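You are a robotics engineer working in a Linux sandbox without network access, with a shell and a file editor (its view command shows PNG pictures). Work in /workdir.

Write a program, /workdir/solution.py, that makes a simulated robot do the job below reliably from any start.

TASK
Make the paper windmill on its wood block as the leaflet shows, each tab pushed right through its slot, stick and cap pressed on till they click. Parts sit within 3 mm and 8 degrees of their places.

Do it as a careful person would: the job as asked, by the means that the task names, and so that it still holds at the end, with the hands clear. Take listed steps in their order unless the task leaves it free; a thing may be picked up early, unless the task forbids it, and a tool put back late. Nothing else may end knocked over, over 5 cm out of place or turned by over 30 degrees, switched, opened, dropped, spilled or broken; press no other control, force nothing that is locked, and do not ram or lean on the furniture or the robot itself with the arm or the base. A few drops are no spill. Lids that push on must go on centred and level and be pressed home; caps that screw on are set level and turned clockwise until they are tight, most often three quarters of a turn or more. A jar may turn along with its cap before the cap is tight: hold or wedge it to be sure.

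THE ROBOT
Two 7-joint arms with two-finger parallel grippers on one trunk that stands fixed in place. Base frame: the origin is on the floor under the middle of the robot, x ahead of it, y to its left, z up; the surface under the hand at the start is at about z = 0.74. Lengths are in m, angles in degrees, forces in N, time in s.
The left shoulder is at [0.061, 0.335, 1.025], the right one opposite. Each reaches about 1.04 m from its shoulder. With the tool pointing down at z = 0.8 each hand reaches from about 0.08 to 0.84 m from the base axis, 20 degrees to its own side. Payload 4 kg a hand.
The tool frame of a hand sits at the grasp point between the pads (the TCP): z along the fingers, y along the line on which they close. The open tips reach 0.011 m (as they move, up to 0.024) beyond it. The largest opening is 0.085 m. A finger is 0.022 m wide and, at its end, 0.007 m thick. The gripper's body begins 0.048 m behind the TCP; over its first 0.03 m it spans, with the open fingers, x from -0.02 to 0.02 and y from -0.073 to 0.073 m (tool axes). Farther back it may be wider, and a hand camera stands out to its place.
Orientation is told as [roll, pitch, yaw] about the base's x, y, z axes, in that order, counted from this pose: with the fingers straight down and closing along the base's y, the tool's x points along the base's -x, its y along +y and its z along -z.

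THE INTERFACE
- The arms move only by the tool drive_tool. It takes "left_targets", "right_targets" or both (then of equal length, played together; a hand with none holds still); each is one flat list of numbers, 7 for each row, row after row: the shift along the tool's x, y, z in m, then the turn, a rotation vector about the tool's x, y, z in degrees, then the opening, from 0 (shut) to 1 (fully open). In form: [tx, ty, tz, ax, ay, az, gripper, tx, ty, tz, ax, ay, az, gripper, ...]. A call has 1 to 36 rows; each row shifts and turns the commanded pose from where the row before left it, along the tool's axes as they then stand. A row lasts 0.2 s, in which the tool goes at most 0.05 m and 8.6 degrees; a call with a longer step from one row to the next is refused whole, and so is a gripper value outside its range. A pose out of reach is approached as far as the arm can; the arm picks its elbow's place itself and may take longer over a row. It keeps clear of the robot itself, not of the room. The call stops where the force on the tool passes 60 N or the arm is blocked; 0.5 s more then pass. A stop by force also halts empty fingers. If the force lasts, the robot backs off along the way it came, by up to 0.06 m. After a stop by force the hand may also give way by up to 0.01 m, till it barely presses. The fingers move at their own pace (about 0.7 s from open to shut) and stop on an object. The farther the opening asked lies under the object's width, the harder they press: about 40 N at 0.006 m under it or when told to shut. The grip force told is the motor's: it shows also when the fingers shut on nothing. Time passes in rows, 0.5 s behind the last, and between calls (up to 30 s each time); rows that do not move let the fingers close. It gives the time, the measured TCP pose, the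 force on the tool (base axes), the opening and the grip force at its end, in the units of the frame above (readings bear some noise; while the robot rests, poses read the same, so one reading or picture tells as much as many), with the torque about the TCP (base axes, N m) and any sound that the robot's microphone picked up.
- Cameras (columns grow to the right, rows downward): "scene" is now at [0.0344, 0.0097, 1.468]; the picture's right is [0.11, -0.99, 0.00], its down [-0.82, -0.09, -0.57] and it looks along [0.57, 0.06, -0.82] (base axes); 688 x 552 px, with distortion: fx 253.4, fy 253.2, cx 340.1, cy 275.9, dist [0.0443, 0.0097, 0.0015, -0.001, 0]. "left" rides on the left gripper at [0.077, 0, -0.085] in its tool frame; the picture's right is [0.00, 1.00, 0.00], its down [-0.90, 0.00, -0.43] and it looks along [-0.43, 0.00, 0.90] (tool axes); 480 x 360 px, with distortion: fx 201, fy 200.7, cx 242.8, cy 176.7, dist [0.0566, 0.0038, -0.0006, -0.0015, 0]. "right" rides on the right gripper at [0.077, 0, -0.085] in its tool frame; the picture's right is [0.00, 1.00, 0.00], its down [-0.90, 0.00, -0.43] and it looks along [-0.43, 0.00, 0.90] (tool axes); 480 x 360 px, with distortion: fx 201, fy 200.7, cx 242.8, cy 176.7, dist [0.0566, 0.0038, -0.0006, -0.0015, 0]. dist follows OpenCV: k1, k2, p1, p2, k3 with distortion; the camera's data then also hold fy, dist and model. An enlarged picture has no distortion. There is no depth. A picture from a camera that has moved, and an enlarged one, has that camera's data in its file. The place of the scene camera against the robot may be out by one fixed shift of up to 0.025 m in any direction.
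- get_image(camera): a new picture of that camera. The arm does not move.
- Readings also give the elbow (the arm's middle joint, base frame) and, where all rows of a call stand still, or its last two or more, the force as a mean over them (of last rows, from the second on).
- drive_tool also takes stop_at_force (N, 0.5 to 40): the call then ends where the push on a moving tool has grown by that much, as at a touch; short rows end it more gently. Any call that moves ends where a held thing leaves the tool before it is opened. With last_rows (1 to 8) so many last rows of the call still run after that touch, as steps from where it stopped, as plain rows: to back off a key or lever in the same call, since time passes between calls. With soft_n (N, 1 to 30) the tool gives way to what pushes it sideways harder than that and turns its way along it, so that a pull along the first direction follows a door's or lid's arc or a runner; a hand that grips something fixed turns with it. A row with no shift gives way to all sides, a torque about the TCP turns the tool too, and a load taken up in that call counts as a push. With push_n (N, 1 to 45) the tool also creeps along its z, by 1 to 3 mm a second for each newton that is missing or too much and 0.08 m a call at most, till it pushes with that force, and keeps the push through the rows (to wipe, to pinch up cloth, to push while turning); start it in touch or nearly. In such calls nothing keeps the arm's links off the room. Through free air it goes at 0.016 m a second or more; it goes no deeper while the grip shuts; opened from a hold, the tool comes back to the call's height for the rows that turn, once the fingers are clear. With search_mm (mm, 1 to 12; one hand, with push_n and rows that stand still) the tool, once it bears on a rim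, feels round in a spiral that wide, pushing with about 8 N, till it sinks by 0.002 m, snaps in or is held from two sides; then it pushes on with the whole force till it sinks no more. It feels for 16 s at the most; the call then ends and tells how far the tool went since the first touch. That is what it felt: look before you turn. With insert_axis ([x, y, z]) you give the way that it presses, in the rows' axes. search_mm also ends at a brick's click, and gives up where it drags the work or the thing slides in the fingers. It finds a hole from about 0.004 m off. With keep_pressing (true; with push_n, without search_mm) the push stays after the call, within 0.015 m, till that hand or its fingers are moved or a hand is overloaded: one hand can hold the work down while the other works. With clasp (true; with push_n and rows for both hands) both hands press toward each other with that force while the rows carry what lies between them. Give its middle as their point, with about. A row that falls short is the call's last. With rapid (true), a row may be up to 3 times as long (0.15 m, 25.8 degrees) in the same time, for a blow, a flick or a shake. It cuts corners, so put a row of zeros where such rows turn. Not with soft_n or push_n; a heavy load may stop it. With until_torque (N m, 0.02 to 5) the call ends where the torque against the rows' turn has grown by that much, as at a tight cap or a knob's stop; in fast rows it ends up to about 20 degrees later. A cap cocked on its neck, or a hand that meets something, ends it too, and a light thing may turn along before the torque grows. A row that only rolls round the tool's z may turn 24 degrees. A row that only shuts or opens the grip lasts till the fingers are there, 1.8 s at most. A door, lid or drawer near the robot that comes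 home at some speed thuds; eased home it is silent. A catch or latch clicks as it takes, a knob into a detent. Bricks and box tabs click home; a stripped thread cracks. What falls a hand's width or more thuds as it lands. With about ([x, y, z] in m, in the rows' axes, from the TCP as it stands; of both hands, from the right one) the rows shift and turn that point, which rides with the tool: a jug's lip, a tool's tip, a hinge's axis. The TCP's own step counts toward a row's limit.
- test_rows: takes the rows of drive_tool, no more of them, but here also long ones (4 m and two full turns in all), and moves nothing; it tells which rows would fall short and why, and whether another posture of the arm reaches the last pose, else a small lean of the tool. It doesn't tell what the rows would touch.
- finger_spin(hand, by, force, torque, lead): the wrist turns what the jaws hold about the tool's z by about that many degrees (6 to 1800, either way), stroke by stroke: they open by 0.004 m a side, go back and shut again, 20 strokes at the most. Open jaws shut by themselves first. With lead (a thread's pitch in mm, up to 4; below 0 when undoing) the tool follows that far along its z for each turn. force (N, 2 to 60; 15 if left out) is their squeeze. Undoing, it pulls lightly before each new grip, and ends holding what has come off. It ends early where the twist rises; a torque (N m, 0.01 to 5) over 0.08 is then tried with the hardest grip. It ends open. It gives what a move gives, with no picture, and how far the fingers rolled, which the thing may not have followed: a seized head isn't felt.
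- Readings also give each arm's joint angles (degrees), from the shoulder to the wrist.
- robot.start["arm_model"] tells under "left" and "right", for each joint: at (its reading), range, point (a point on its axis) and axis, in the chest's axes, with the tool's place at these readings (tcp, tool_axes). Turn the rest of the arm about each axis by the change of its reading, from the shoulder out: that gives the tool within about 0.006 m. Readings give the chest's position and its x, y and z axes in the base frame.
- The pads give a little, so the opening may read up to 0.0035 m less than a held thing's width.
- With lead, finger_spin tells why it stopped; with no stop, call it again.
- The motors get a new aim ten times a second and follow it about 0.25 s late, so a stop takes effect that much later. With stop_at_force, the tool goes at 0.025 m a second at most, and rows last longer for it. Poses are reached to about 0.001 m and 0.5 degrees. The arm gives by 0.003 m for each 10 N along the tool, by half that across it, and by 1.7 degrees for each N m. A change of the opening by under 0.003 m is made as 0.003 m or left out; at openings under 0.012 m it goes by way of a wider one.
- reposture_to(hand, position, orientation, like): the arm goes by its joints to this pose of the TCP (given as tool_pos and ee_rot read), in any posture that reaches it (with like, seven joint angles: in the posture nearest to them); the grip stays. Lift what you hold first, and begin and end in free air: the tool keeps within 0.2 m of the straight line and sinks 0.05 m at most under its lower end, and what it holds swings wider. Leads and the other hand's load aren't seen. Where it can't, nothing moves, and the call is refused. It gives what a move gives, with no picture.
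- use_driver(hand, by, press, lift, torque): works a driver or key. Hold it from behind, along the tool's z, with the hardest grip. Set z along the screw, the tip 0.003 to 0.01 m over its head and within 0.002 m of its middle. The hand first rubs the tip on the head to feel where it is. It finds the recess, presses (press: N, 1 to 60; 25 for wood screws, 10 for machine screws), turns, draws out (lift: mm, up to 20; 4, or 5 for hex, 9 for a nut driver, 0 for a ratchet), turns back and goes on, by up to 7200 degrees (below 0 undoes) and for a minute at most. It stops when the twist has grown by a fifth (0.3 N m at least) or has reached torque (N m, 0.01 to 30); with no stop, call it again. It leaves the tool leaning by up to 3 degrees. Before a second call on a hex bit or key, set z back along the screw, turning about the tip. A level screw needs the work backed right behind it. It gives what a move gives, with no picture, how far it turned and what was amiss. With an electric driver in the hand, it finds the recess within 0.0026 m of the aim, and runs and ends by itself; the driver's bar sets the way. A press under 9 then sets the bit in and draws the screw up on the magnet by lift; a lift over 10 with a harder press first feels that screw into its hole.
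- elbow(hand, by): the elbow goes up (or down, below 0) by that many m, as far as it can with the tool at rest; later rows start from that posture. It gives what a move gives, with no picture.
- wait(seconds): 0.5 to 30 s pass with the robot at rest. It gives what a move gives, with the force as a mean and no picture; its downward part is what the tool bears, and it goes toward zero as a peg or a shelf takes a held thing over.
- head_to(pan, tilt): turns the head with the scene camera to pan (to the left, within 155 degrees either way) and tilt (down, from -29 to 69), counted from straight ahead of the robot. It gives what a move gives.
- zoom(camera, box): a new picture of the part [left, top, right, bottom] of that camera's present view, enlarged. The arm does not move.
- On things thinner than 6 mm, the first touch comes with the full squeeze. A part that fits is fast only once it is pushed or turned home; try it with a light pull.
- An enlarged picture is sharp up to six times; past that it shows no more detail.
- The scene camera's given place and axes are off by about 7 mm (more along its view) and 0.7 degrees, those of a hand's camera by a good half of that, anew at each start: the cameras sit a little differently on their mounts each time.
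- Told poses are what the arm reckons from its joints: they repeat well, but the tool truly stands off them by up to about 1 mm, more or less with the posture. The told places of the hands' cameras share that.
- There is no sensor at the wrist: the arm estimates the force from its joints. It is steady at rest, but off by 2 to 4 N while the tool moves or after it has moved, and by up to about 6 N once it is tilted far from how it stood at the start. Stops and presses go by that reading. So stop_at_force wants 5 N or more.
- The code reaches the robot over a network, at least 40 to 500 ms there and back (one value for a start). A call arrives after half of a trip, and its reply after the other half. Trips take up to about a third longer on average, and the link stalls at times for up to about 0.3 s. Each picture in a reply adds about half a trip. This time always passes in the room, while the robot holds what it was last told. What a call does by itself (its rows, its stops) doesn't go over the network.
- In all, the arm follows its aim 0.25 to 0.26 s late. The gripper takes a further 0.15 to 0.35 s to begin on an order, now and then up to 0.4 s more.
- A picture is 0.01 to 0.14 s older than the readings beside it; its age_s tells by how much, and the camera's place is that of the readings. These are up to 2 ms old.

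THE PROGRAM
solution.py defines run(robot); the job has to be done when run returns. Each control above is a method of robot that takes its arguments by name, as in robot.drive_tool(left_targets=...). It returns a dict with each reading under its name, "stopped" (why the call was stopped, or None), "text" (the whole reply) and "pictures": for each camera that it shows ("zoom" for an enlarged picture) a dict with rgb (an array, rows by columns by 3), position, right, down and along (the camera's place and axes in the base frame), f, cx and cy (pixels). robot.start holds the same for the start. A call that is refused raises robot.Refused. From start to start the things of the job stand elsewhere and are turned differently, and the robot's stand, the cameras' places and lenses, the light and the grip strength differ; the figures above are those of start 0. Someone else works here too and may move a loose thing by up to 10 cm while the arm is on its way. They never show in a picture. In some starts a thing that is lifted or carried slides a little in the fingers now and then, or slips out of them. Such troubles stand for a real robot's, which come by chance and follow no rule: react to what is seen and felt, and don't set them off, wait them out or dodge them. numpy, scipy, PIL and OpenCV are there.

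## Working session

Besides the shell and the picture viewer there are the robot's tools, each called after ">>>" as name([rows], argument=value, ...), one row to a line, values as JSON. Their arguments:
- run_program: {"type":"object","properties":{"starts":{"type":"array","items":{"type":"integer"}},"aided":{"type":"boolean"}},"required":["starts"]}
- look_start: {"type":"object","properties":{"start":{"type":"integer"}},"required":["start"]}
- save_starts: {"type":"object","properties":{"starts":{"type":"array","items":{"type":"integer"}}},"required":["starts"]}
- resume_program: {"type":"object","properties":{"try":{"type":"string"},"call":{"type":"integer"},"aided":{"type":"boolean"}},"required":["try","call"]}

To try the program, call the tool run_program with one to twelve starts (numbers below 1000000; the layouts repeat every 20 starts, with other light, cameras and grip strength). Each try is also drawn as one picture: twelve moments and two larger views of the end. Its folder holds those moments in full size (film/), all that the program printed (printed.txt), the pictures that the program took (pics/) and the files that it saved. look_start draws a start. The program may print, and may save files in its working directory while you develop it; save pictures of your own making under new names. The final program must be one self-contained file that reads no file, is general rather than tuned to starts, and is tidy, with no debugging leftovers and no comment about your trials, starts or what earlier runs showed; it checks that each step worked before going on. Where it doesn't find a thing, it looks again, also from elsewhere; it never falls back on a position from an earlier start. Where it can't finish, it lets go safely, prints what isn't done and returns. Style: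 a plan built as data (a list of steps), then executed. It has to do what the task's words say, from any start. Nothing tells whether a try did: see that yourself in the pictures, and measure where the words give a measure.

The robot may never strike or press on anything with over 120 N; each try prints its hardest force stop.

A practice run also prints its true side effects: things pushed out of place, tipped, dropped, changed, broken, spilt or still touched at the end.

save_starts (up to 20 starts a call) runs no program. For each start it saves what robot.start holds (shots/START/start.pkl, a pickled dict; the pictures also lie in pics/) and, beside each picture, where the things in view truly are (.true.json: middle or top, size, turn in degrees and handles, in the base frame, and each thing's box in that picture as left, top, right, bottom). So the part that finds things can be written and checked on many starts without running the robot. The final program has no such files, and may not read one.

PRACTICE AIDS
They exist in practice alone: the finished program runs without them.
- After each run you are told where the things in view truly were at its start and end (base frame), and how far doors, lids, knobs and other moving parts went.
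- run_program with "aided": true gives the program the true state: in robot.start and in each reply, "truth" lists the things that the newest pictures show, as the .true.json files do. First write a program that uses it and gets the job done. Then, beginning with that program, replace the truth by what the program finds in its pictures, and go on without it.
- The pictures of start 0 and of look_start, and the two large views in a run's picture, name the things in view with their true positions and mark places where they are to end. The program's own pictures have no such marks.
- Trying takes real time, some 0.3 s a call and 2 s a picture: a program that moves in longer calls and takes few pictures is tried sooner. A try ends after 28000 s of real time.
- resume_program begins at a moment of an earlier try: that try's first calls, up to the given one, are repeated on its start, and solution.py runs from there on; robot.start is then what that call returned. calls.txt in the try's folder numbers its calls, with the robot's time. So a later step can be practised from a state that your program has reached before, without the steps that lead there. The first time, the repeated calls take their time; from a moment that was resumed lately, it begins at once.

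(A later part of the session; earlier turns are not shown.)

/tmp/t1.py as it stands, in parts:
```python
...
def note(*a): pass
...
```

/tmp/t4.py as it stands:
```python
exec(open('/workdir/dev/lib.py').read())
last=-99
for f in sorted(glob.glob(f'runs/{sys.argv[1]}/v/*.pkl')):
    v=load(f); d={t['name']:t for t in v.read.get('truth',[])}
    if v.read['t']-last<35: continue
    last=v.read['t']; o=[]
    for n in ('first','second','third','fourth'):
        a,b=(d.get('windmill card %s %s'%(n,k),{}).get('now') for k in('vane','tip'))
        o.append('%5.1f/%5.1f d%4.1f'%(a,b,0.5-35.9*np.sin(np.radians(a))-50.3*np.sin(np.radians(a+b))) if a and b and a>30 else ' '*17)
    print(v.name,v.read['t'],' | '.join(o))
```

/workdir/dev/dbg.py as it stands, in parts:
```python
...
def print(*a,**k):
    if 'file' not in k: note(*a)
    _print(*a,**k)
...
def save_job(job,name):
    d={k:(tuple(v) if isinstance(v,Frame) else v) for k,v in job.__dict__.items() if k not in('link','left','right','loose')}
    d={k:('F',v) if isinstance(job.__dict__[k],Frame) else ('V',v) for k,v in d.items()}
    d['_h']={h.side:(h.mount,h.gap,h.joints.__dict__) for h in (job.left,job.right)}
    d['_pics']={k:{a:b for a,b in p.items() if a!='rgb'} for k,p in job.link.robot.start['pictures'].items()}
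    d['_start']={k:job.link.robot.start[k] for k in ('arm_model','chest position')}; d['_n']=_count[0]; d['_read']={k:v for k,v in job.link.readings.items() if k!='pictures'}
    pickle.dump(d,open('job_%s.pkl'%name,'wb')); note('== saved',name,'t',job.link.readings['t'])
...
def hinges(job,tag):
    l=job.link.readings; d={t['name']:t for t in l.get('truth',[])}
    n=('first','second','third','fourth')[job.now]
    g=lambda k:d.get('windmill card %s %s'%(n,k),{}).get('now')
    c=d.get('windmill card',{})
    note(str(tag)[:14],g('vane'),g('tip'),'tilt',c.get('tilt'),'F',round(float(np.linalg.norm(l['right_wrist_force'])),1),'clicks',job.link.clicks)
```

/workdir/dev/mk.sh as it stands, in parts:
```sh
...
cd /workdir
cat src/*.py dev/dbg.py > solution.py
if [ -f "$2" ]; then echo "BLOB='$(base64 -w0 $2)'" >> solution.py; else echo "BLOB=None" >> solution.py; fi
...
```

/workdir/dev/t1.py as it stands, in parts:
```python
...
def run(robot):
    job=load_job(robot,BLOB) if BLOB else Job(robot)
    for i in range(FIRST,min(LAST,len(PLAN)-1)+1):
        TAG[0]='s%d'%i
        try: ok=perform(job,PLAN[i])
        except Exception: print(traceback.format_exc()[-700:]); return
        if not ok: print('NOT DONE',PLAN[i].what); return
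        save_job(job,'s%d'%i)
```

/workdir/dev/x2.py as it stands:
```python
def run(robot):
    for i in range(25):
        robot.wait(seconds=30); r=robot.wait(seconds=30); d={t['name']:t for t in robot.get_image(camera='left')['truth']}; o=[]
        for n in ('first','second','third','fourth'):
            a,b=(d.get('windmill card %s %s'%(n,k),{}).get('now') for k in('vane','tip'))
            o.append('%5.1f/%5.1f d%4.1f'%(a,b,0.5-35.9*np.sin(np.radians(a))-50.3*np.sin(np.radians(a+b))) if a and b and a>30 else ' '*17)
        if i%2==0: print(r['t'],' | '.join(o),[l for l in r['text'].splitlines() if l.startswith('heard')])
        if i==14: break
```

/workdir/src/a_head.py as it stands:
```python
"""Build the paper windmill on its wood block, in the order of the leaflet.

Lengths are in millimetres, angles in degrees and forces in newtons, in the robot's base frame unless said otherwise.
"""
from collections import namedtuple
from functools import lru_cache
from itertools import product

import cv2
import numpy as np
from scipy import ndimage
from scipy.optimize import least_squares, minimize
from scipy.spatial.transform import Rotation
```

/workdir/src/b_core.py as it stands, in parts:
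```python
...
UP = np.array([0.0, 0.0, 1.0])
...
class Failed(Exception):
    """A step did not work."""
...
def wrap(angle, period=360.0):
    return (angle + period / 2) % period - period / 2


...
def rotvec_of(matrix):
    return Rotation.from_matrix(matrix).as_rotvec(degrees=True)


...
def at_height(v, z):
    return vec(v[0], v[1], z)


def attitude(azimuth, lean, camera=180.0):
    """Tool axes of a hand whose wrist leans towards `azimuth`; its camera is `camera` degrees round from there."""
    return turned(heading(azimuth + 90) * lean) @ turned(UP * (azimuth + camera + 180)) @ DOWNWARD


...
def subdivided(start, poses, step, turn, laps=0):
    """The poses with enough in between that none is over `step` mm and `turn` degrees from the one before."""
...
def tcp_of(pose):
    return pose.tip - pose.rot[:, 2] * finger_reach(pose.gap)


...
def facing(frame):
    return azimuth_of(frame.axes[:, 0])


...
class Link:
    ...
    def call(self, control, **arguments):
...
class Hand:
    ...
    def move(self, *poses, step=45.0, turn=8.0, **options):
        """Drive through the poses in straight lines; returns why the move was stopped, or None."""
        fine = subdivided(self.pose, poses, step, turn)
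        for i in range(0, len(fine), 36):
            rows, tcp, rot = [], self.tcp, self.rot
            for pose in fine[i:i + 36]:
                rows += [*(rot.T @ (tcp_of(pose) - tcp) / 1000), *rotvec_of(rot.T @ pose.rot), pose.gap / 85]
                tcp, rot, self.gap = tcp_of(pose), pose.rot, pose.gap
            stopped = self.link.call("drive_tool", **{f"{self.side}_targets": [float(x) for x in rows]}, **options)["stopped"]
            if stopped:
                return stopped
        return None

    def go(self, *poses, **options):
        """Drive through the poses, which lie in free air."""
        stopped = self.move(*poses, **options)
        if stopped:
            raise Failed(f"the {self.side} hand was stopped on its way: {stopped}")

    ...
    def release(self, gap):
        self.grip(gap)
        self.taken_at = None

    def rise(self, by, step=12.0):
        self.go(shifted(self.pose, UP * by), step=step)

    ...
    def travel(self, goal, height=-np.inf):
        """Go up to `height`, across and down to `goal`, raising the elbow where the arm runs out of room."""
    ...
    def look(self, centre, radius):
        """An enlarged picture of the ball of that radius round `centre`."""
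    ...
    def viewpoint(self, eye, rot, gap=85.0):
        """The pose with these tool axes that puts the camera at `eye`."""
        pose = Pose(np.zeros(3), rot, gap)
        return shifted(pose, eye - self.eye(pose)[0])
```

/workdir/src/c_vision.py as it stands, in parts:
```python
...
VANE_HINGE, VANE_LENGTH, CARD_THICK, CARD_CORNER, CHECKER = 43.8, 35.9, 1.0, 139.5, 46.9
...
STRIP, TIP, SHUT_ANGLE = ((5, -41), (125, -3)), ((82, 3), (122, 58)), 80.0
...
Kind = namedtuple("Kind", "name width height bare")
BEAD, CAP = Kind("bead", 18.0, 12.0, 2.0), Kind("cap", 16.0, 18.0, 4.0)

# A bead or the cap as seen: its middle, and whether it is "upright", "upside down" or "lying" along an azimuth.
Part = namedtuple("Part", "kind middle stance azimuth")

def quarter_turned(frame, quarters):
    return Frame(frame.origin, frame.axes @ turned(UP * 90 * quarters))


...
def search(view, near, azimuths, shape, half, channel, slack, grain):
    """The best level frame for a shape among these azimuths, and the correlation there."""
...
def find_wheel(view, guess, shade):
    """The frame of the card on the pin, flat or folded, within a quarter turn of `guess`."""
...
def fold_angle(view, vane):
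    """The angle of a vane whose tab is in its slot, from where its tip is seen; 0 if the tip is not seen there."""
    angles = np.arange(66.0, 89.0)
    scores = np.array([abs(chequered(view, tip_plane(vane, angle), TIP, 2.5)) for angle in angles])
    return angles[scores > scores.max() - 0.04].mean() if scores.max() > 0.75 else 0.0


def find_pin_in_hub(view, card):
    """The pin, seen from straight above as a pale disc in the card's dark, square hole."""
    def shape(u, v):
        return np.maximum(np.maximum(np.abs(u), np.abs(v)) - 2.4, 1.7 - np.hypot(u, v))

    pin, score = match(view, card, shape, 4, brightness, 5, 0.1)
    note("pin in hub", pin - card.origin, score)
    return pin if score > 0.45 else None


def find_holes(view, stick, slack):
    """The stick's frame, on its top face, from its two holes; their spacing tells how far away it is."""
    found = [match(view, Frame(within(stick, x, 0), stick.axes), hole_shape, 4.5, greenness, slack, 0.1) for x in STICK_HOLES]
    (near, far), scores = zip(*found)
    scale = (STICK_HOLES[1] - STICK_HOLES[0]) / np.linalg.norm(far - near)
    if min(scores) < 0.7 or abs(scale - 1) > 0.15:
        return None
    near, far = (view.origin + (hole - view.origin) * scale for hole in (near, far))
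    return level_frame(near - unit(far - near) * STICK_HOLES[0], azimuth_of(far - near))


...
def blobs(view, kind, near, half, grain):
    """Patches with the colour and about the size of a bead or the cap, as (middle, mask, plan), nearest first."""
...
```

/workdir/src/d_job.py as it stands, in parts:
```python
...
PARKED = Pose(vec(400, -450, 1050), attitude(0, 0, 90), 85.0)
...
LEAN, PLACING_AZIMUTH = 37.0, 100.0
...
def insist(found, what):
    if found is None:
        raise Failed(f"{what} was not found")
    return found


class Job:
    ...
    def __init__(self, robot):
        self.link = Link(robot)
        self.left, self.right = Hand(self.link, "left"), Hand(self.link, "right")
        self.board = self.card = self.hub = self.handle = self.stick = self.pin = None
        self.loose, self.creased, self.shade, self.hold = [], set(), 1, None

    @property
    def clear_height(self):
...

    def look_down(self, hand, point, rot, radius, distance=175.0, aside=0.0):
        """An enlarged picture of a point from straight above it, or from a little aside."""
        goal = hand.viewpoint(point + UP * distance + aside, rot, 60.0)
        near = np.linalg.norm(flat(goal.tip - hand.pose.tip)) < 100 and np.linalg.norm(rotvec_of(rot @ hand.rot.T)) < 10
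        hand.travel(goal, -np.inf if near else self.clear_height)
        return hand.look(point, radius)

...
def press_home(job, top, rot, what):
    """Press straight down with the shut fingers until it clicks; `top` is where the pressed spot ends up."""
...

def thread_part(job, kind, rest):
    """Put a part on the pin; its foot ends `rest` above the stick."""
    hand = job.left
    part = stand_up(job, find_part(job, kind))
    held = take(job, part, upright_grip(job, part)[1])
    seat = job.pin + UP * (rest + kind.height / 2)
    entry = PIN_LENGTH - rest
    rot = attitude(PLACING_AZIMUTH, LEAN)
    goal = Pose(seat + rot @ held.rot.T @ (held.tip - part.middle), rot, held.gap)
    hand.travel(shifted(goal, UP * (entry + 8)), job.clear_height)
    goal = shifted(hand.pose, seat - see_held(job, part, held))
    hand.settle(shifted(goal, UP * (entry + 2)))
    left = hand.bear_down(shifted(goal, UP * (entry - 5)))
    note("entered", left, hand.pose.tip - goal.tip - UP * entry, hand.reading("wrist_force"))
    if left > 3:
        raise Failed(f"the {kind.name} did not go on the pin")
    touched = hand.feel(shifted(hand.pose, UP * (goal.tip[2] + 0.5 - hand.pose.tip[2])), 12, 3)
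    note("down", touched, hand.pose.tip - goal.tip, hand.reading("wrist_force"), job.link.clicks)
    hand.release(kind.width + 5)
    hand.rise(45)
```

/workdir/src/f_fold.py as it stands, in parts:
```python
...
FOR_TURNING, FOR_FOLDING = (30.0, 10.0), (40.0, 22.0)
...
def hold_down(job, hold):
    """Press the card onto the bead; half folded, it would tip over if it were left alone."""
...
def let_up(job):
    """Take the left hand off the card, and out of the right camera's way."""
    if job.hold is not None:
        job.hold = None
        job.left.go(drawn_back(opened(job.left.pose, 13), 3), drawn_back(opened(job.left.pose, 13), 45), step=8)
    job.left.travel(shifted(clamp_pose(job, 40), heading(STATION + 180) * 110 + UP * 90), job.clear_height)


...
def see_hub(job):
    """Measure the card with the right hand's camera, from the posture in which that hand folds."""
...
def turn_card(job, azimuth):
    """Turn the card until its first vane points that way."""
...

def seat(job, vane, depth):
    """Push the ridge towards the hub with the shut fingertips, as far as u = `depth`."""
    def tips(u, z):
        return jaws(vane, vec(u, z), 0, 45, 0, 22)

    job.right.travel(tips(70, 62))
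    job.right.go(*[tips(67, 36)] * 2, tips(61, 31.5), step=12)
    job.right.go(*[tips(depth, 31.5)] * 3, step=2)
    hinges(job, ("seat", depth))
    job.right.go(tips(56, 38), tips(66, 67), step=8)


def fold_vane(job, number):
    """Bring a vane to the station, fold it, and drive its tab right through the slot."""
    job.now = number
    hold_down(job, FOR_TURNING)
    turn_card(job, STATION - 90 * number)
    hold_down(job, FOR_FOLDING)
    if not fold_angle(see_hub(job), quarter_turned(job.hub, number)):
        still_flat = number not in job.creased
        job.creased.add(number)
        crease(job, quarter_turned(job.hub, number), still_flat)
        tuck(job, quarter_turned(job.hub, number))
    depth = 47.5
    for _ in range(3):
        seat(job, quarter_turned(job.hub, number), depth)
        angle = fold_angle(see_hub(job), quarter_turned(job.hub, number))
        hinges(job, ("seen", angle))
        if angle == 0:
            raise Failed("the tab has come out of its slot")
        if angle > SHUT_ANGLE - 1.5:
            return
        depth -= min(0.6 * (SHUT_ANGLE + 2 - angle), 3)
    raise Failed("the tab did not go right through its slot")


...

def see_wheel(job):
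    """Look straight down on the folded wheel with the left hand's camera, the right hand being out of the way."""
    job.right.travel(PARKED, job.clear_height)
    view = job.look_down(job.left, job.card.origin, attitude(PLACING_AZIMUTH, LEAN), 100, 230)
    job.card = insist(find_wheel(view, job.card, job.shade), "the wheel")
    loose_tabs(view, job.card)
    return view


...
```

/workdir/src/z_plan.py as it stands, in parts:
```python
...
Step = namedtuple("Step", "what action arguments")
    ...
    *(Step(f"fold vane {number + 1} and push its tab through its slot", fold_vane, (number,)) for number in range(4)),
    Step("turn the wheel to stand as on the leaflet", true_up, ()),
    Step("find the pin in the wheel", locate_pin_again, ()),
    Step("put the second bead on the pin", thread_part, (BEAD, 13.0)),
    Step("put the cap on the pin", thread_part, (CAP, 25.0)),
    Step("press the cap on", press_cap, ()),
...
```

View /tmp/m.png

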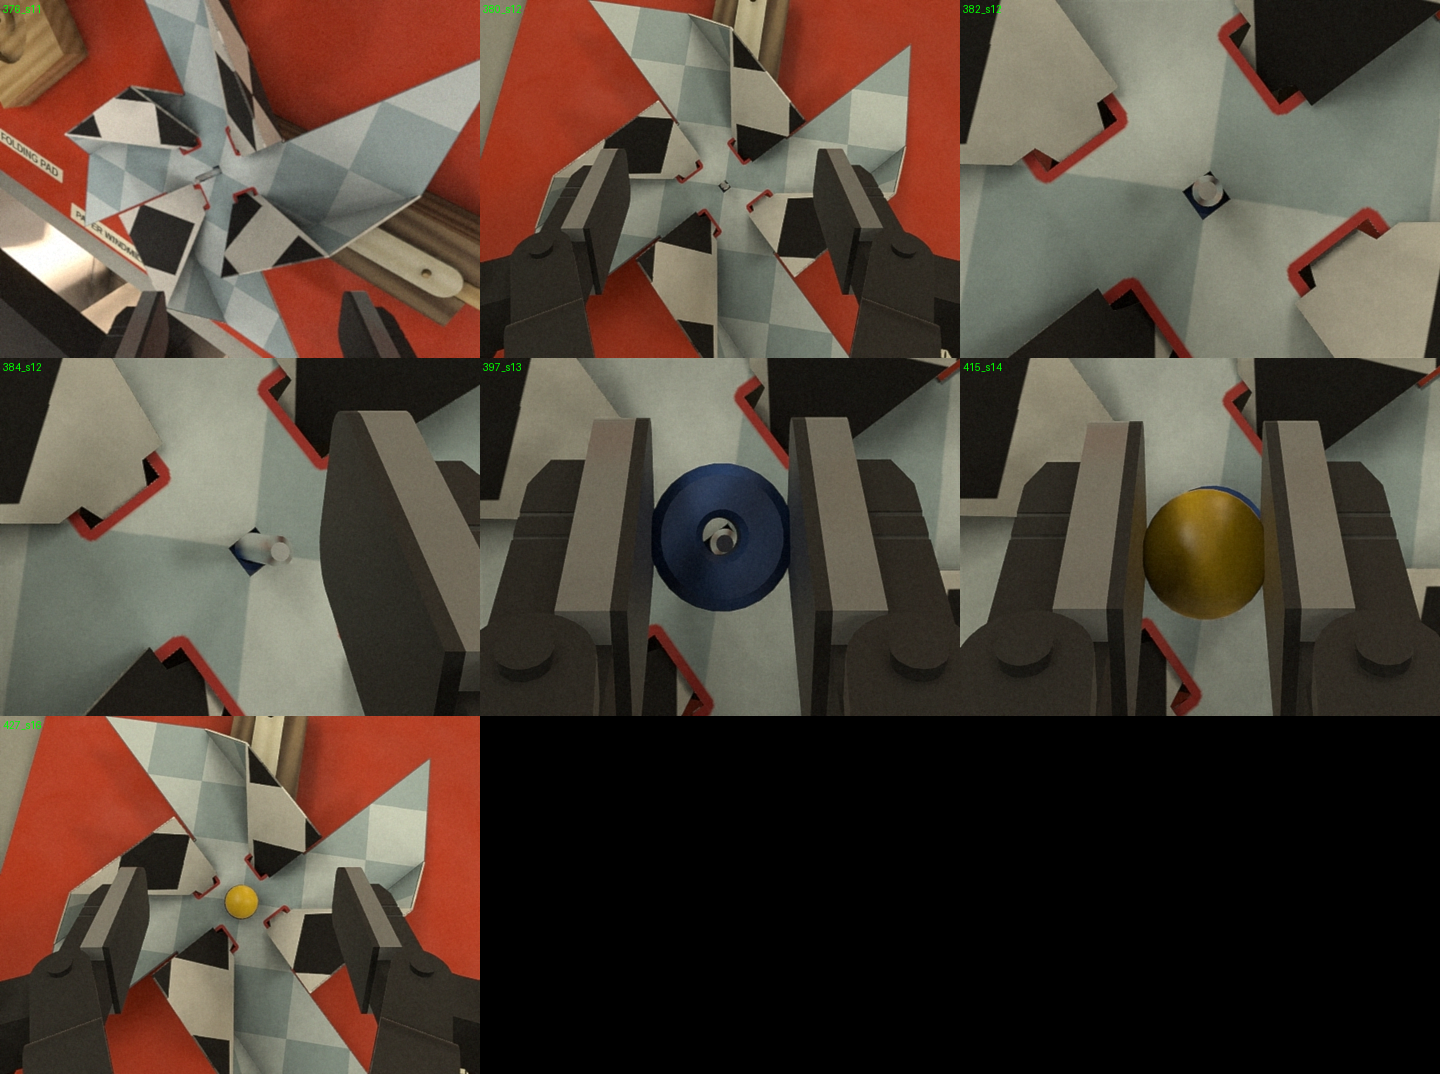

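```bash
cd /workdir && python3 - <<'EOF'
def edit(p,*pairs):
    s=open(p).read()
    for a,b in pairs:
        if isinstance(a,tuple):
            i=s.index(a[0]); j=s.index(a[1],i) if a[1] else len(s); s=s[:i]+b+s[j:]
        else:
            assert s.count(a)==1,(p,a,s.count(a)); s=s.replace(a,b)
    open(p,'w').write(s)
open('dev/ed.py','w').write('''def edit(p,*pairs):
    s=open(p).read()
    for a,b in pairs:
        if isinstance(a,tuple):
            i=s.index(a[0]); j=s.index(a[1],i) if a[1] else len(s); s=s[:i]+b+s[j:]
        else:
            assert s.count(a)==1,(p,a,s.count(a)); s=s.replace(a,b)
    open(p,'w').write(s)
''')
edit('src/a_head.py',('from collections','import re\nfrom collections'))
edit('src/b_core.py',(('        fine = subdivided(self.pose, poses, step, turn)\n','    def go(self'),'''        ahead = subdivided(self.pose, poses, step, turn)
        while ahead:
            rows, tcp, rot = [], self.tcp, self.rot
            for pose in ahead[:36]:
                rows += [*(rot.T @ (tcp_of(pose) - tcp) / 1000), *rotvec_of(rot.T @ pose.rot), pose.gap / 85]
                tcp, rot, self.gap = tcp_of(pose), pose.rot, pose.gap
            stopped = self.link.call("drive_tool", **{f"{self.side}_targets": [float(x) for x in rows]}, **options)["stopped"]
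            # Fingers that were only touching something come off it with a stop that means nothing.
            brushed = stopped and self.taken_at is None and re.search(r"row (\\d+).*held thing left", stopped)
            if stopped and not brushed:
                return stopped
            ahead = ahead[int(brushed[1]) if brushed else 36:]
            ahead[:1] = subdivided(self.pose, ahead[:1], 47, 8.4)
        return None

'''))
edit('src/c_vision.py',(('def find_pin_in_hub','def find_holes'),''))
edit('src/d_job.py',
 ('''        self.loose, self.creased, self.shade, self.hold = [], set(), 1, None
''','''        self.loose, self.creased, self.shade, self.hold = [], set(), 1, None
        self.seating_depth = 46.0
'''),
 ('''    hand.release(kind.width + 5)
    hand.rise(45)
''','''    hand.release(kind.width + 5)
    hand.rise(45)
    if not on_pin(job, hand.look(seat, 22), kind, rest):
        raise Failed(f"the {kind.name} is not on the pin")
'''),
 ('def thread_part(','''def on_pin(job, view, kind, rest):
    top = job.pin + UP * (rest + kind.height - 1)
    note("on pin", [(b[0] - top, b[1].sum() * 0.04) for b in blobs(view, kind, top, 16, 0.2)])
    return any(np.linalg.norm(middle - top) < 3.5 for middle, _, _ in blobs(view, kind, top, 16, 0.2))


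def thread_part('''),
 ('goal.tip[2] + 0.5 - hand.pose.tip[2]','goal.tip[2] + 2 - hand.pose.tip[2]'))
edit('src/f_fold.py',
 (('    depth = 47.5\n',None),'''    for _ in range(4):
        seat(job, quarter_turned(job.hub, number))
        angle = fold_angle(see_hub(job), quarter_turned(job.hub, number))
        hinges(job, "seen %.1f" % angle)
        if angle == 0:
            raise Failed("the tab has come out of its slot")
        if angle >= SHUT_ANGLE - 2.5:
            return
        job.seating_depth = max(job.seating_depth - 2.5, 38.5)
    raise Failed("the tab did not go right through its slot")


# ---------------------------------------------------------------- finishing

def loose_tabs(view, wheel):
    angles = [fold_angle(view, quarter_turned(wheel, number)) for number in range(4)]
    note("angles", np.array(angles))
    return [number for number, angle in enumerate(angles) if angle < SHUT_ANGLE - 7]


def true_up(job):
    """Turn the wheel to stand as on the leaflet, and fold again any vane whose tab has worked loose."""
    for _ in range(3):
        hold_down(job, FOR_TURNING)
        turn_card(job, facing(job.board) - 45)
        let_up(job)
        loose = loose_tabs(see_hub(job), job.hub)
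        if not loose:
            return
        for number in loose:
            fold_vane(job, number)
    raise Failed("the tabs do not stay in their slots")


def see_wheel(job):
    """Look straight down on the folded wheel, whose middle is where the pin now stands."""
    job.right.travel(PARKED, job.clear_height)
    view = job.look_down(job.left, job.card.origin, attitude(PLACING_AZIMUTH, LEAN), 100, 230)
    job.card = insist(find_wheel(view, job.card, job.shade), "the wheel")
    job.pin = at_height(job.card.origin, job.pin[2])
    return view


def press_cap(job):
    press_home(job, job.pin + UP * (CAP_REST + 1 + CAP.height), attitude(PLACING_AZIMUTH, LEAN), "the cap")


def check_windmill(job):
    """See that the cap and the tabs are in place and the wheel stands as it should, and take the hands away."""
    view = see_wheel(job)
    if loose_tabs(view, job.card):
        raise Failed("a tab is out of its slot")
    if not on_pin(job, view, CAP, CAP_REST):
        raise Failed("the cap is not on the pin")
    let_up(job)
    if abs(wrap(facing(job.board) - 45 - facing(job.card))) > 5:
        turn_card(job, facing(job.board) - 45)
        job.right.travel(PARKED, job.clear_height)
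'''),
 ('def seat(job, vane, depth):','def seat(job, vane):'),
 ('shut fingertips, as far as u = `depth`."""','shut fingertips, which drives the tab on."""'),
 ('[tips(depth, 31.5)]','[tips(job.seating_depth, 31.5)]'),('("seat", depth)','"seat %.1f" % job.seating_depth'))
edit('src/c_vision.py',('''Kind("cap", 16.0, 18.0, 4.0)
''','''Kind("cap", 16.0, 18.0, 4.0)
# How high above the stick the second bead and the cap come to rest.
BEAD_REST, CAP_REST = BEAD.height + CARD_THICK, 2 * BEAD.height + CARD_THICK
'''))
edit('src/d_job.py',('goal = hand.viewpoint(point + UP * distance + aside, rot, 60.0)','goal = hand.viewpoint(point + UP * distance, rot, 85.0 if distance > 200 else 60.0)'),
 (', distance=175.0, aside=0.0):',', distance=175.0):'),('from straight above it, or from a little aside.','from straight above it.'))
edit('src/z_plan.py',
 ('''    Step("turn the wheel''','''    *(Step(f"press tab {number + 1} home once more", fold_vane, (number,)) for number in range(4)),
    Step("turn the wheel'''),
 ('locate_pin_again','see_wheel'),('(BEAD, 13.0)','(BEAD, BEAD_REST)'),('(CAP, 25.0)','(CAP, CAP_REST)'))
edit('dev/dbg.py',("    note(str(tag)[:14],g('vane'),g('tip'),'tilt',c.get('tilt'),'F'","    note(str(tag)[:14],*([g('vane'),g('tip'),'tilt',c.get('tilt')] if d else []),'F'"),
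 ("        save_job(job,'s%d'%i)","        save_job(job,'s%d'%i)\n    print('FINISHED')"))
EOF
cat dev/t1.py; dev/mk.sh dev/t1.py -
```

```text
import traceback
_perform=perform
def run(robot):
    job=load_job(robot,BLOB) if BLOB else Job(robot)
    for i in range(FIRST,min(LAST,len(PLAN)-1)+1):
        TAG[0]='s%d'%i
        try: ok=perform(job,PLAN[i])
        except Exception: print(traceback.format_exc()[-700:]); return
        if not ok: print('NOT DONE',PLAN[i].what); return
        save_job(job,'s%d'%i)
Traceback (most recent call last):
  File "<stdin>", line 130, in <module>
  File "<stdin>", line 7, in edit
AssertionError: ('dev/dbg.py', "        save_job(job,'s%d'%i)", 0)
```

```bash
cd /workdir && ls -la --time-style=full-iso runs/029_start13/v | sed -n '4p;$p' | cut -c30-; ls -la --time-style=full-iso runs/029_start13 runs/030_start13 /tmp/t3.py /tmp/t4.py dev/x2.py | grep -E "printed|solution|film.png|t3|t4|x2" | cut -c30-; nproc
python3 - <<'EOF'
exec(open('/workdir/dev/ed.py').read())
edit('/workdir/dev/dbg.py',("    note(str(tag)[:14],g('vane'),g('tip'),'tilt',c.get('tilt'),'F'","    note(str(tag)[:14],*([g('vane'),g('tip'),'tilt',c.get('tilt')] if d else []),'F'"))
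EOF
cat >> dev/t1.py <<'EOF'
    print('FINISHED')
EOF
sed -n '/^PLAN/,/^]/p' src/z_plan.py; dev/mk.sh dev/t1.py -
```

```text
32 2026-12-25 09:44:42.723848567 +0000 082_s6.pkl
84 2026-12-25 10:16:49.541006839 +0000 427_s16.pkl
 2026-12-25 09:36:04.653820526 +0000 /tmp/t3.py
 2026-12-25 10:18:18.559206546 +0000 /tmp/t4.py
 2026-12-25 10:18:19.074824203 +0000 dev/x2.py
0305 1970-01-01 00:00:00.000000000 +0000 film.png
 804 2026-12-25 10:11:24.517683372 +0000 printed.txt
9285 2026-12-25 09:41:15.989585549 +0000 solution.py
9218 1970-01-01 00:00:00.000000000 +0000 film.png
 703 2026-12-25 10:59:53.155297721 +0000 printed.txt
5060 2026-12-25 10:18:57.932853117 +0000 solution.py
2
PLAN = [
    Step("find the card and the board", find_work, ()),
    Step("set the stick on the handle's pegs", set_stick, ()),
    Step("press the stick on", press_stick, ()),
    Step("find the pin", locate_pin, ()),
    Step("put the first bead on the pin", thread_part, (BEAD, 0.0)),
    Step("put the card on the pin", thread_card, ()),
    Step("measure the card on the pin", measure_card, ()),
    *(Step(f"fold vane {number + 1} and push its tab through its slot", fold_vane, (number,)) for number in range(4)),
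    *(Step(f"press tab {number + 1} home once more", fold_vane, (number,)) for number in range(4)),
    Step("turn the wheel to stand as on the leaflet", true_up, ()),
    Step("find the pin in the wheel", see_wheel, ()),
    Step("put the second bead on the pin", thread_part, (BEAD, BEAD_REST)),
    Step("put the cap on the pin", thread_part, (CAP, CAP_REST)),
    Step("press the cap on", press_cap, ()),
    Step("check the windmill", check_windmill, ()),
]
```

>>> run_program(starts=[20,21,22,23,24,25,26,27,28,29,30,31], aided=true)

```text
start 20: the program ran to its end; ended at 285 s after 172 calls; force stops 1, the hardest at 60 N; side effects: pw wheel is still touched; picture: runs/031_start20/film.png
truly, at the start (base frame, m): hub bead middle [0.427, 0.305, 0.757], turned -91.0 degrees; hub bead middle [0.496, 0.381, 0.757], turned -14.0 degrees; windmill card middle [0.525, 0.165, 0.776], turned -45.0 degrees; pinned stick middle [0.527, 0.33, 0.781], turned 0.0 degrees; pin cap middle [0.691, 0.388, 0.76], turned 146.0 degrees; windmill card second tip middle [0.579, 0.251, 0.776], turned to -0.0 degrees (shut 149.0, open 0.0); windmill card second vane middle [0.539, 0.237, 0.776], turned to -0.0 degrees (shut 80.0, open 0.0); windmill card third tip middle [0.439, 0.219, 0.776], turned to -0.0 degrees (shut 149.0, open 0.0); windmill card fourth tip middle [0.471, 0.079, 0.776], turned to -0.0 degrees (shut 149.0, open 0.0); windmill card fourth vane middle [0.511, 0.093, 0.776], turned to -0.0 degrees (shut 80.0, open 0.0); windmill card third vane middle [0.453, 0.179, 0.776], turned to -0.0 degrees (shut 80.0, open 0.0); paper windmill board middle [0.525, 0.045, 0.765], turned -90.0 degrees; windmill card first vane middle [0.597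, 0.151, 0.776], turned to -0.0 degrees (shut 80.0, open 0.0); windmill card first tip middle [0.611, 0.111, 0.776], turned to -0.0 degrees (shut 149.0, open 0.0); bamboo handle middle [0.525, -0.248, 0.791], turned -90.0 degrees
truly, at the end (base frame, m): hub bead middle [0.526, -0.076, 0.798], turned -52.0 degrees; hub bead middle [0.496, 0.381, 0.757], turned -14.0 degrees; windmill card middle [0.526, -0.076, 0.805], turned -68.0 degrees; pinned stick middle [0.526, -0.138, 0.809], turned -90.0 degrees; pin cap middle [0.691, 0.388, 0.76], turned 146.0 degrees; windmill card first tip middle [0.561, -0.103, 0.827], turned to 151.3 degrees (shut 149.0, open 0.0); windmill card first vane middle [0.581, -0.105, 0.824], turned to 78.2 degrees (shut 80.0, open 0.0); windmill card third vane middle [0.465, -0.035, 0.802], turned to -0.4 degrees (shut 80.0, open 0.0); windmill card second vane middle [0.567, -0.016, 0.804], turned to -0.0 degrees (shut 80.0, open 0.0); windmill card fourth vane middle [0.485, -0.137, 0.807], turned to 0.8 degrees (shut 80.0, open 0.0); windmill card third tip middle [0.468, 0.007, 0.8], turned to -0.1 degrees (shut 149.0, open 0.0); windmill card second tip middle [0.61, -0.018, 0.805], turned to -0.0 degrees (shut 149.0, open 0.0); windmill card fourth tip middle [0.442, -0.135, 0.806], turned to -1.3 degrees (shut 149.0, open 0.0); paper windmill board middle [0.525, 0.045, 0.765], turned -90.0 degrees; bamboo handle middle [0.525, -0.249, 0.791], turned -90.0 degrees; paper windmill leaflet middle [0.889, -0.054, 0.873], turned -104.0 degrees
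truly, parts that move: windmill card second tip turns from 149 (shut) to 0 (open) degrees: -0 at the start, -0 to -0 on the way, -0 at the end; windmill card second vane turns from 80 (shut) to 0 (open) degrees: -0 at the start, -0 to -0 on the way, -0 at the end; windmill card third tip turns from 149 (shut) to 0 (open) degrees: -0 at the start, -0.1 to -0 on the way, -0.1 at the end; windmill card fourth tip turns from 149 (shut) to 0 (open) degrees: -0 at the start, -1.5 to -0 on the way, -1.3 at the end; windmill card fourth vane turns from 80 (shut) to 0 (open) degrees: -0 at the start, -0 to 0.9 on the way, 0.8 at the end; windmill card third vane turns from 80 (shut) to 0 (open) degrees: -0 at the start, -0.4 to -0 on the way, -0.4 at the end; windmill card first vane turns from 80 (shut) to 0 (open) degrees: -0 at the start, -0 to 83.3 on the way, 78.2 at the end; windmill card first tip turns from 149 (shut) to 0 (open) degrees: -0 at the start, -0 to 155 on the way, 151.3 at the end
Trying to fold vane 1 and push its tab through its slot: the tab has come out of its slot.
Trying to fold vane 1 and push its tab through its slot: the tab did not click into its slot.
   call 157 stopped in row 4 (left hand): the force on the tool passed its limit at 60 N (the readings
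Trying to fold vane 1 and push its tab through its slot: the right hand was stopped on its way: stopped in row 4 (left hand): the force on the tool passed its limit at 60 N (the readings are from after the stop); the commanded pose is now the measured one.
Trying to fold vane 1 and push its tab through its slot: the tab has come out of its slot.
NOT DONE fold vane 1 and push its tab through its slot

start 21: the program ran to its end; ended at 550 s after 304 calls; force stops 0; side effects: pw wheel is still touched; picture: runs/031_start21/film.png
truly, at the start (base frame, m): hub bead middle [0.514, 0.374, 0.746], turned -136.0 degrees; hub bead middle [0.455, 0.278, 0.757], turned -153.0 degrees; windmill card middle [0.475, 0.065, 0.776], turned -45.0 degrees; pinned stick middle [0.477, 0.23, 0.781], turned 0.0 degrees; pin cap middle [0.605, 0.303, 0.76], turned -122.0 degrees; windmill card fourth tip middle [0.421, -0.021, 0.776], turned to -0.0 degrees (shut 149.0, open 0.0); windmill card fourth vane middle [0.461, -0.007, 0.776], turned to -0.0 degrees (shut 80.0, open 0.0); windmill card third vane middle [0.403, 0.079, 0.776], turned to -0.0 degrees (shut 80.0, open 0.0); windmill card second tip middle [0.529, 0.152, 0.776], turned to -0.0 degrees (shut 149.0, open 0.0); windmill card third tip middle [0.389, 0.119, 0.776], turned to -0.0 degrees (shut 149.0, open 0.0); paper windmill board middle [0.475, -0.055, 0.765], turned -90.0 degrees; windmill card second vane middle [0.489, 0.137, 0.776], turned to -0.0 degrees (shut 80.0, open 0.0); windmill card first vane middle [0.547, 0.051, 0.776], turned to -0.0 degrees (shut 80.0, open 0.0); windmill card first tip middle [0.561, 0.011, 0.776], turned to -0.0 degrees (shut 149.0, open 0.0)
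truly, at the end (base frame, m): hub bead middle [0.514, 0.374, 0.746], turned -136.0 degrees; hub bead middle [0.473, -0.176, 0.799], turned -168.0 degrees; windmill card middle [0.473, -0.175, 0.806], turned -46.0 degrees; pinned stick middle [0.474, -0.237, 0.809], turned -90.0 degrees; pin cap middle [0.605, 0.303, 0.76], turned -122.0 degrees; windmill card second tip middle [0.484, -0.131, 0.824], turned to 149.0 degrees (shut 149.0, open 0.0); windmill card third tip middle [0.43, -0.162, 0.824], turned to 150.3 degrees (shut 149.0, open 0.0); windmill card first tip middle [0.515, -0.185, 0.828], turned to 149.5 degrees (shut 149.0, open 0.0); windmill card fourth tip middle [0.461, -0.216, 0.828], turned to 150.3 degrees (shut 149.0, open 0.0); windmill card second vane middle [0.478, -0.112, 0.818], turned to 79.9 degrees (shut 80.0, open 0.0); windmill card third vane middle [0.411, -0.168, 0.82], turned to 78.8 degrees (shut 80.0, open 0.0); windmill card first vane middle [0.535, -0.179, 0.824], turned to 78.9 degrees (shut 80.0, open 0.0); windmill card fourth vane middle [0.467, -0.236, 0.826], turned to 79.3 degrees (shut 80.0, open 0.0); paper windmill board middle [0.475, -0.055, 0.765], turned -90.0 degrees; bamboo handle middle [0.475, -0.348, 0.791], turned -90.0 degrees; paper windmill leaflet middle [0.853, -0.153, 0.873], turned -79.0 degrees
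truly, parts that move: windmill card fourth tip turns from 149 (shut) to 0 (open) degrees: -0 at the start, -1 to 152.2 on the way, 150.3 at the end; windmill card fourth vane turns from 80 (shut) to 0 (open) degrees: -0 at the start, -0 to 94.1 on the way, 79.3 at the end; windmill card third vane turns from 80 (shut) to 0 (open) degrees: -0 at the start, -0.2 to 93.9 on the way, 78.8 at the end; windmill card second tip turns from 149 (shut) to 0 (open) degrees: -0 at the start, -0 to 154 on the way, 149 at the end; windmill card third tip turns from 149 (shut) to 0 (open) degrees: -0 at the start, -0 to 154 on the way, 150.3 at the end; windmill card second vane turns from 80 (shut) to 0 (open) degrees: -0 at the start, -0.1 to 91.1 on the way, 79.9 at the end; windmill card first vane turns from 80 (shut) to 0 (open) degrees: -0 at the start, -0.1 to 94.3 on the way, 78.9 at the end; windmill card first tip turns from 149 (shut) to 0 (open) degrees: -0 at the start, -0 to 153.8 on the way, 149.5 at the end
Trying to put the first bead on the pin: the bead was not found.
Trying to turn the wheel to stand as on the leaflet: the card on the pin was not found.
Trying to turn the wheel to stand as on the leaflet: the card on the pin was not found.
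Trying to turn the wheel to stand as on the leaflet: the card on the pin was not found.
Trying to turn the wheel to stand as on the leaflet: the card on the pin was not found.
NOT DONE turn the wheel to stand as on the leaflet

start 22: the program ran to its end; ended at 658 s after 367 calls; force stops 0; side effects: none; picture: runs/031_start22/film.png
truly, at the start (base frame, m): hub bead middle [0.635, 0.386, 0.757], turned 134.0 degrees; hub bead middle [0.579, 0.26, 0.757], turned 127.0 degrees; windmill card middle [0.475, 0.115, 0.776], turned -45.0 degrees; pinned stick middle [0.477, 0.28, 0.781], turned 0.0 degrees; pin cap middle [0.56, 0.339, 0.76], turned 87.0 degrees; windmill card fourth tip middle [0.421, 0.029, 0.776], turned to -0.0 degrees (shut 149.0, open 0.0); windmill card fourth vane middle [0.461, 0.043, 0.776], turned to -0.0 degrees (shut 80.0, open 0.0); windmill card second tip middle [0.529, 0.201, 0.776], turned to -0.0 degrees (shut 149.0, open 0.0); windmill card third vane middle [0.403, 0.129, 0.776], turned to -0.0 degrees (shut 80.0, open 0.0); windmill card second vane middle [0.489, 0.187, 0.776], turned to -0.0 degrees (shut 80.0, open 0.0); paper windmill board middle [0.475, -0.005, 0.765], turned -90.0 degrees; windmill card third tip middle [0.389, 0.169, 0.776], turned to -0.0 degrees (shut 149.0, open 0.0); windmill card first tip middle [0.561, 0.061, 0.776], turned to -0.0 degrees (shut 149.0, open 0.0); windmill card first vane middle [0.547, 0.101, 0.776], turned to -0.0 degrees (shut 80.0, open 0.0); bamboo handle middle [0.475, -0.298, 0.791], turned -90.0 degrees
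truly, at the end (base frame, m): hub bead middle [0.475, -0.125, 0.813], turned 39.0 degrees; windmill card middle [0.474, -0.125, 0.806], turned -42.0 degrees; pinned stick middle [0.475, -0.187, 0.809], turned -90.0 degrees; pin cap middle [0.475, -0.125, 0.83], turned -53.0 degrees; windmill card third tip middle [0.431, -0.116, 0.827], turned to 150.1 degrees (shut 149.0, open 0.0); windmill card second tip middle [0.483, -0.081, 0.826], turned to 149.2 degrees (shut 149.0, open 0.0); windmill card fourth tip middle [0.466, -0.168, 0.827], turned to 149.9 degrees (shut 149.0, open 0.0); windmill card first tip middle [0.518, -0.133, 0.827], turned to 149.5 degrees (shut 149.0, open 0.0); windmill card third vane middle [0.412, -0.123, 0.823], turned to 78.6 degrees (shut 80.0, open 0.0); windmill card second vane middle [0.476, -0.062, 0.822], turned to 79.1 degrees (shut 80.0, open 0.0); windmill card fourth vane middle [0.473, -0.187, 0.823], turned to 79.1 degrees (shut 80.0, open 0.0); paper windmill board middle [0.475, -0.005, 0.765], turned -90.0 degrees; bamboo handle middle [0.475, -0.298, 0.791], turned -90.0 degrees; paper windmill leaflet middle [0.853, -0.068, 0.873], turned -88.0 degrees
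truly, parts that move: windmill card fourth tip turns from 149 (shut) to 0 (open) degrees: -0 at the start, -0.7 to 154.7 on the way, 149.9 at the end; windmill card fourth vane turns from 80 (shut) to 0 (open) degrees: -0 at the start, -0.3 to 93.6 on the way, 79.1 at the end; windmill card second tip turns from 149 (shut) to 0 (open) degrees: -0 at the start, -0 to 154.4 on the way, 149.2 at the end; windmill card third vane turns from 80 (shut) to 0 (open) degrees: -0 at the start, -0.1 to 97.1 on the way, 78.6 at the end; windmill card second vane turns from 80 (shut) to 0 (open) degrees: -0 at the start, -0.1 to 98.3 on the way, 79.1 at the end; windmill card third tip turns from 149 (shut) to 0 (open) degrees: -0 at the start, -0 to 154.2 on the way, 150.1 at the end; windmill card first tip turns from 149 (shut) to 0 (open) degrees: -0 at the start, -0 to 154.2 on the way, 149.5 at the end; windmill card first vane turns from 80 (shut) to 0 (open) degrees: -0 at the start, -0.1 to 95.6 on the way, 78.6 at the end
Trying to press the cap on: the cap did not click.
Trying to press the cap on: the cap did not click.
Trying to press the cap on: the cap did not click.
Trying to press the cap on: the cap did not click.
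NOT DONE press the cap on

start 23: the program ran to its end; ended at 685 s after 372 calls; force stops 0; side effects: none; picture: runs/031_start23/film.png
truly, at the start (base frame, m): hub bead middle [0.641, 0.412, 0.757], turned 18.0 degrees; hub bead middle [0.532, 0.241, 0.757], turned -145.0 degrees; windmill card middle [0.525, 0.115, 0.776], turned -45.0 degrees; pinned stick middle [0.527, 0.28, 0.781], turned 0.0 degrees; pin cap middle [0.644, 0.316, 0.76], turned 110.0 degrees; windmill card fourth tip middle [0.471, 0.029, 0.776], turned to -0.0 degrees (shut 149.0, open 0.0); windmill card fourth vane middle [0.511, 0.043, 0.776], turned to -0.0 degrees (shut 80.0, open 0.0); windmill card third vane middle [0.453, 0.129, 0.776], turned to -0.0 degrees (shut 80.0, open 0.0); windmill card third tip middle [0.439, 0.169, 0.776], turned to -0.0 degrees (shut 149.0, open 0.0); paper windmill board middle [0.525, -0.005, 0.765], turned -90.0 degrees; windmill card first tip middle [0.611, 0.061, 0.776], turned to -0.0 degrees (shut 149.0, open 0.0); windmill card first vane middle [0.597, 0.101, 0.776], turned to -0.0 degrees (shut 80.0, open 0.0); windmill card second vane middle [0.539, 0.187, 0.776], turned to -0.0 degrees (shut 80.0, open 0.0); windmill card second tip middle [0.579, 0.202, 0.776], turned to -0.0 degrees (shut 149.0, open 0.0); bamboo handle middle [0.525, -0.298, 0.791], turned -90.0 degrees
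truly, at the end (base frame, m): hub bead middle [0.525, -0.125, 0.813], turned -95.0 degrees; windmill card middle [0.524, -0.125, 0.806], turned -43.0 degrees; pinned stick middle [0.525, -0.187, 0.809], turned -90.0 degrees; pin cap middle [0.525, -0.124, 0.83], turned 47.0 degrees; windmill card third tip middle [0.482, -0.116, 0.827], turned to 147.9 degrees (shut 149.0, open 0.0); windmill card second tip middle [0.534, -0.081, 0.826], turned to 149.2 degrees (shut 149.0, open 0.0); windmill card fourth tip middle [0.515, -0.168, 0.827], turned to 149.9 degrees (shut 149.0, open 0.0); windmill card first tip middle [0.568, -0.134, 0.827], turned to 149.5 degrees (shut 149.0, open 0.0); windmill card third vane middle [0.462, -0.122, 0.823], turned to 81.2 degrees (shut 80.0, open 0.0); windmill card second vane middle [0.527, -0.062, 0.822], turned to 78.8 degrees (shut 80.0, open 0.0); windmill card fourth vane middle [0.521, -0.187, 0.823], turned to 79.0 degrees (shut 80.0, open 0.0); paper windmill board middle [0.525, -0.005, 0.765], turned -90.0 degrees; bamboo handle middle [0.525, -0.298, 0.791], turned -90.0 degrees; paper windmill leaflet middle [0.885, -0.106, 0.873], turned -78.0 degrees
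truly, parts that move: windmill card fourth tip turns from 149 (shut) to 0 (open) degrees: -0 at the start, -0.6 to 153.6 on the way, 149.9 at the end; windmill card fourth vane turns from 80 (shut) to 0 (open) degrees: -0 at the start, -0 to 88.7 on the way, 79 at the end; windmill card third vane turns from 80 (shut) to 0 (open) degrees: -0 at the start, -0.1 to 88.6 on the way, 81.2 at the end; windmill card third tip turns from 149 (shut) to 0 (open) degrees: -0 at the start, -0 to 151.6 on the way, 147.9 at the end; windmill card first tip turns from 149 (shut) to 0 (open) degrees: -0 at the start, -0 to 154.7 on the way, 149.5 at the end; windmill card first vane turns from 80 (shut) to 0 (open) degrees: -0 at the start, -0 to 89.9 on the way, 78.4 at the end; windmill card second vane turns from 80 (shut) to 0 (open) degrees: -0 at the start, -0 to 90.6 on the way, 78.8 at the end; windmill card second tip turns from 149 (shut) to 0 (open) degrees: -0 at the start, -0 to 155.2 on the way, 149.2 at the end
Trying to press the cap on: the cap did not click.
Trying to press the cap on: the cap did not click.
Trying to press the cap on: the cap did not click.
Trying to press the cap on: the cap did not click.
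NOT DONE press the cap on

start 24: the program ran to its end; ended at 701 s after 380 calls; force stops 0; side effects: none; picture: runs/031_start24/film.png
truly, at the start (base frame, m): hub bead middle [0.46, 0.38, 0.757], turned -51.0 degrees; hub bead middle [0.402, 0.241, 0.757], turned 129.0 degrees; windmill card middle [0.425, 0.115, 0.776], turned -45.0 degrees; pinned stick middle [0.427, 0.28, 0.781], turned 0.0 degrees; pin cap middle [0.491, 0.447, 0.749], turned -54.0 degrees; windmill card fourth tip middle [0.371, 0.029, 0.776], turned to -0.0 degrees (shut 149.0, open 0.0); windmill card fourth vane middle [0.411, 0.043, 0.776], turned to -0.0 degrees (shut 80.0, open 0.0); windmill card third vane middle [0.353, 0.129, 0.776], turned to -0.0 degrees (shut 80.0, open 0.0); windmill card third tip middle [0.339, 0.169, 0.776], turned to -0.0 degrees (shut 149.0, open 0.0); windmill card first vane middle [0.497, 0.101, 0.776], turned to -0.0 degrees (shut 80.0, open 0.0); windmill card first tip middle [0.511, 0.061, 0.776], turned to -0.0 degrees (shut 149.0, open 0.0); paper windmill board middle [0.425, -0.005, 0.765], turned -90.0 degrees; windmill card second vane middle [0.439, 0.187, 0.776], turned to -0.0 degrees (shut 80.0, open 0.0); windmill card second tip middle [0.479, 0.201, 0.776], turned to -0.0 degrees (shut 149.0, open 0.0); bamboo handle middle [0.425, -0.298, 0.791], turned -90.0 degrees; paper windmill leaflet middle [0.748, -0.047, 0.873], turned -88.0 degrees
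truly, at the end (base frame, m): hub bead middle [0.425, -0.125, 0.813], turned -146.0 degrees; windmill card middle [0.424, -0.125, 0.806], turned -45.0 degrees; pinned stick middle [0.425, -0.187, 0.809], turned -90.0 degrees; pin cap middle [0.425, -0.125, 0.829], turned 7.0 degrees; windmill card second vane middle [0.428, -0.062, 0.822], turned to 79.1 degrees (shut 80.0, open 0.0); windmill card second tip middle [0.435, -0.082, 0.826], turned to 149.4 degrees (shut 149.0, open 0.0); windmill card third tip middle [0.381, -0.114, 0.827], turned to 150.2 degrees (shut 149.0, open 0.0); windmill card third vane middle [0.362, -0.12, 0.823], turned to 78.9 degrees (shut 80.0, open 0.0); windmill card first tip middle [0.467, -0.135, 0.826], turned to 150.2 degrees (shut 149.0, open 0.0); paper windmill board middle [0.425, -0.005, 0.765], turned -90.0 degrees; windmill card fourth tip middle [0.413, -0.167, 0.827], turned to 149.9 degrees (shut 149.0, open 0.0); windmill card first vane middle [0.486, -0.129, 0.822], turned to 78.0 degrees (shut 80.0, open 0.0); windmill card fourth vane middle [0.42, -0.187, 0.823], turned to 79.6 degrees (shut 80.0, open 0.0); bamboo handle middle [0.425, -0.298, 0.791], turned -90.0 degrees; paper windmill leaflet middle [0.748, -0.047, 0.873], turned -88.0 degrees
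truly, parts that move: windmill card fourth tip turns from 149 (shut) to 0 (open) degrees: -0 at the start, -1.2 to 153.4 on the way, 149.9 at the end; windmill card fourth vane turns from 80 (shut) to 0 (open) degrees: -0 at the start, -0 to 89.1 on the way, 79.6 at the end; windmill card third vane turns from 80 (shut) to 0 (open) degrees: -0 at the start, -0.2 to 98.9 on the way, 78.9 at the end; windmill card third tip turns from 149 (shut) to 0 (open) degrees: -0 at the start, -0 to 152.9 on the way, 150.2 at the end; windmill card first vane turns from 80 (shut) to 0 (open) degrees: -0 at the start, -0 to 88.5 on the way, 78 at the end; windmill card first tip turns from 149 (shut) to 0 (open) degrees: -0 at the start, -0 to 155 on the way, 150.2 at the end; windmill card second vane turns from 80 (shut) to 0 (open) degrees: -0 at the start, -0 to 89.4 on the way, 79.1 at the end; windmill card second tip turns from 149 (shut) to 0 (open) degrees: -0 at the start, -0 to 152.7 on the way, 149.4 at the end
   call 117 stopped in row 3 (right hand): the held thing left the tool; the commanded pose is now the
FINISHED

start 25: the program ran to its end; ended at 745 s after 370 calls; force stops 0; side effects: none; picture: runs/031_start25/film.png
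truly, at the start (base frame, m): hub bead middle [0.543, 0.383, 0.748], turned -178.0 degrees; hub bead middle [0.64, 0.303, 0.757], turned 37.0 degrees; windmill card middle [0.575, 0.065, 0.776], turned -45.0 degrees; pinned stick middle [0.577, 0.23, 0.781], turned 0.0 degrees; pin cap middle [0.71, 0.324, 0.76], turned 125.0 degrees; windmill card fourth tip middle [0.521, -0.021, 0.776], turned to -0.0 degrees (shut 149.0, open 0.0); windmill card fourth vane middle [0.561, -0.007, 0.776], turned to -0.0 degrees (shut 80.0, open 0.0); windmill card third vane middle [0.503, 0.079, 0.776], turned to -0.0 degrees (shut 80.0, open 0.0); paper windmill board middle [0.575, -0.055, 0.765], turned -90.0 degrees; windmill card third tip middle [0.489, 0.119, 0.776], turned to -0.0 degrees (shut 149.0, open 0.0); windmill card first tip middle [0.661, 0.011, 0.776], turned to -0.0 degrees (shut 149.0, open 0.0); windmill card first vane middle [0.647, 0.051, 0.776], turned to -0.0 degrees (shut 80.0, open 0.0); windmill card second tip middle [0.629, 0.151, 0.776], turned to -0.0 degrees (shut 149.0, open 0.0); windmill card second vane middle [0.589, 0.137, 0.776], turned to -0.0 degrees (shut 80.0, open 0.0); bamboo handle middle [0.575, -0.348, 0.791], turned -90.0 degrees
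truly, at the end (base frame, m): hub bead middle [0.575, -0.174, 0.813], turned -101.0 degrees; windmill card middle [0.574, -0.175, 0.806], turned -44.0 degrees; pinned stick middle [0.575, -0.236, 0.811], turned -90.0 degrees; pin cap middle [0.575, -0.174, 0.829], turned 43.0 degrees; windmill card second vane middle [0.578, -0.112, 0.821], turned to 79.1 degrees (shut 80.0, open 0.0); windmill card second tip middle [0.584, -0.131, 0.825], turned to 149.3 degrees (shut 149.0, open 0.0); windmill card third tip middle [0.531, -0.164, 0.827], turned to 150.1 degrees (shut 149.0, open 0.0); windmill card third vane middle [0.512, -0.17, 0.823], turned to 78.8 degrees (shut 80.0, open 0.0); windmill card first tip middle [0.617, -0.184, 0.827], turned to 149.4 degrees (shut 149.0, open 0.0); paper windmill board middle [0.575, -0.055, 0.765], turned -90.0 degrees; windmill card fourth tip middle [0.564, -0.217, 0.828], turned to 149.9 degrees (shut 149.0, open 0.0); windmill card first vane middle [0.637, -0.178, 0.822], turned to 78.9 degrees (shut 80.0, open 0.0); windmill card fourth vane middle [0.571, -0.236, 0.825], turned to 79.6 degrees (shut 80.0, open 0.0); bamboo handle middle [0.575, -0.348, 0.795], turned -90.0 degrees; paper windmill leaflet middle [0.898, -0.128, 0.873], turned -95.0 degrees
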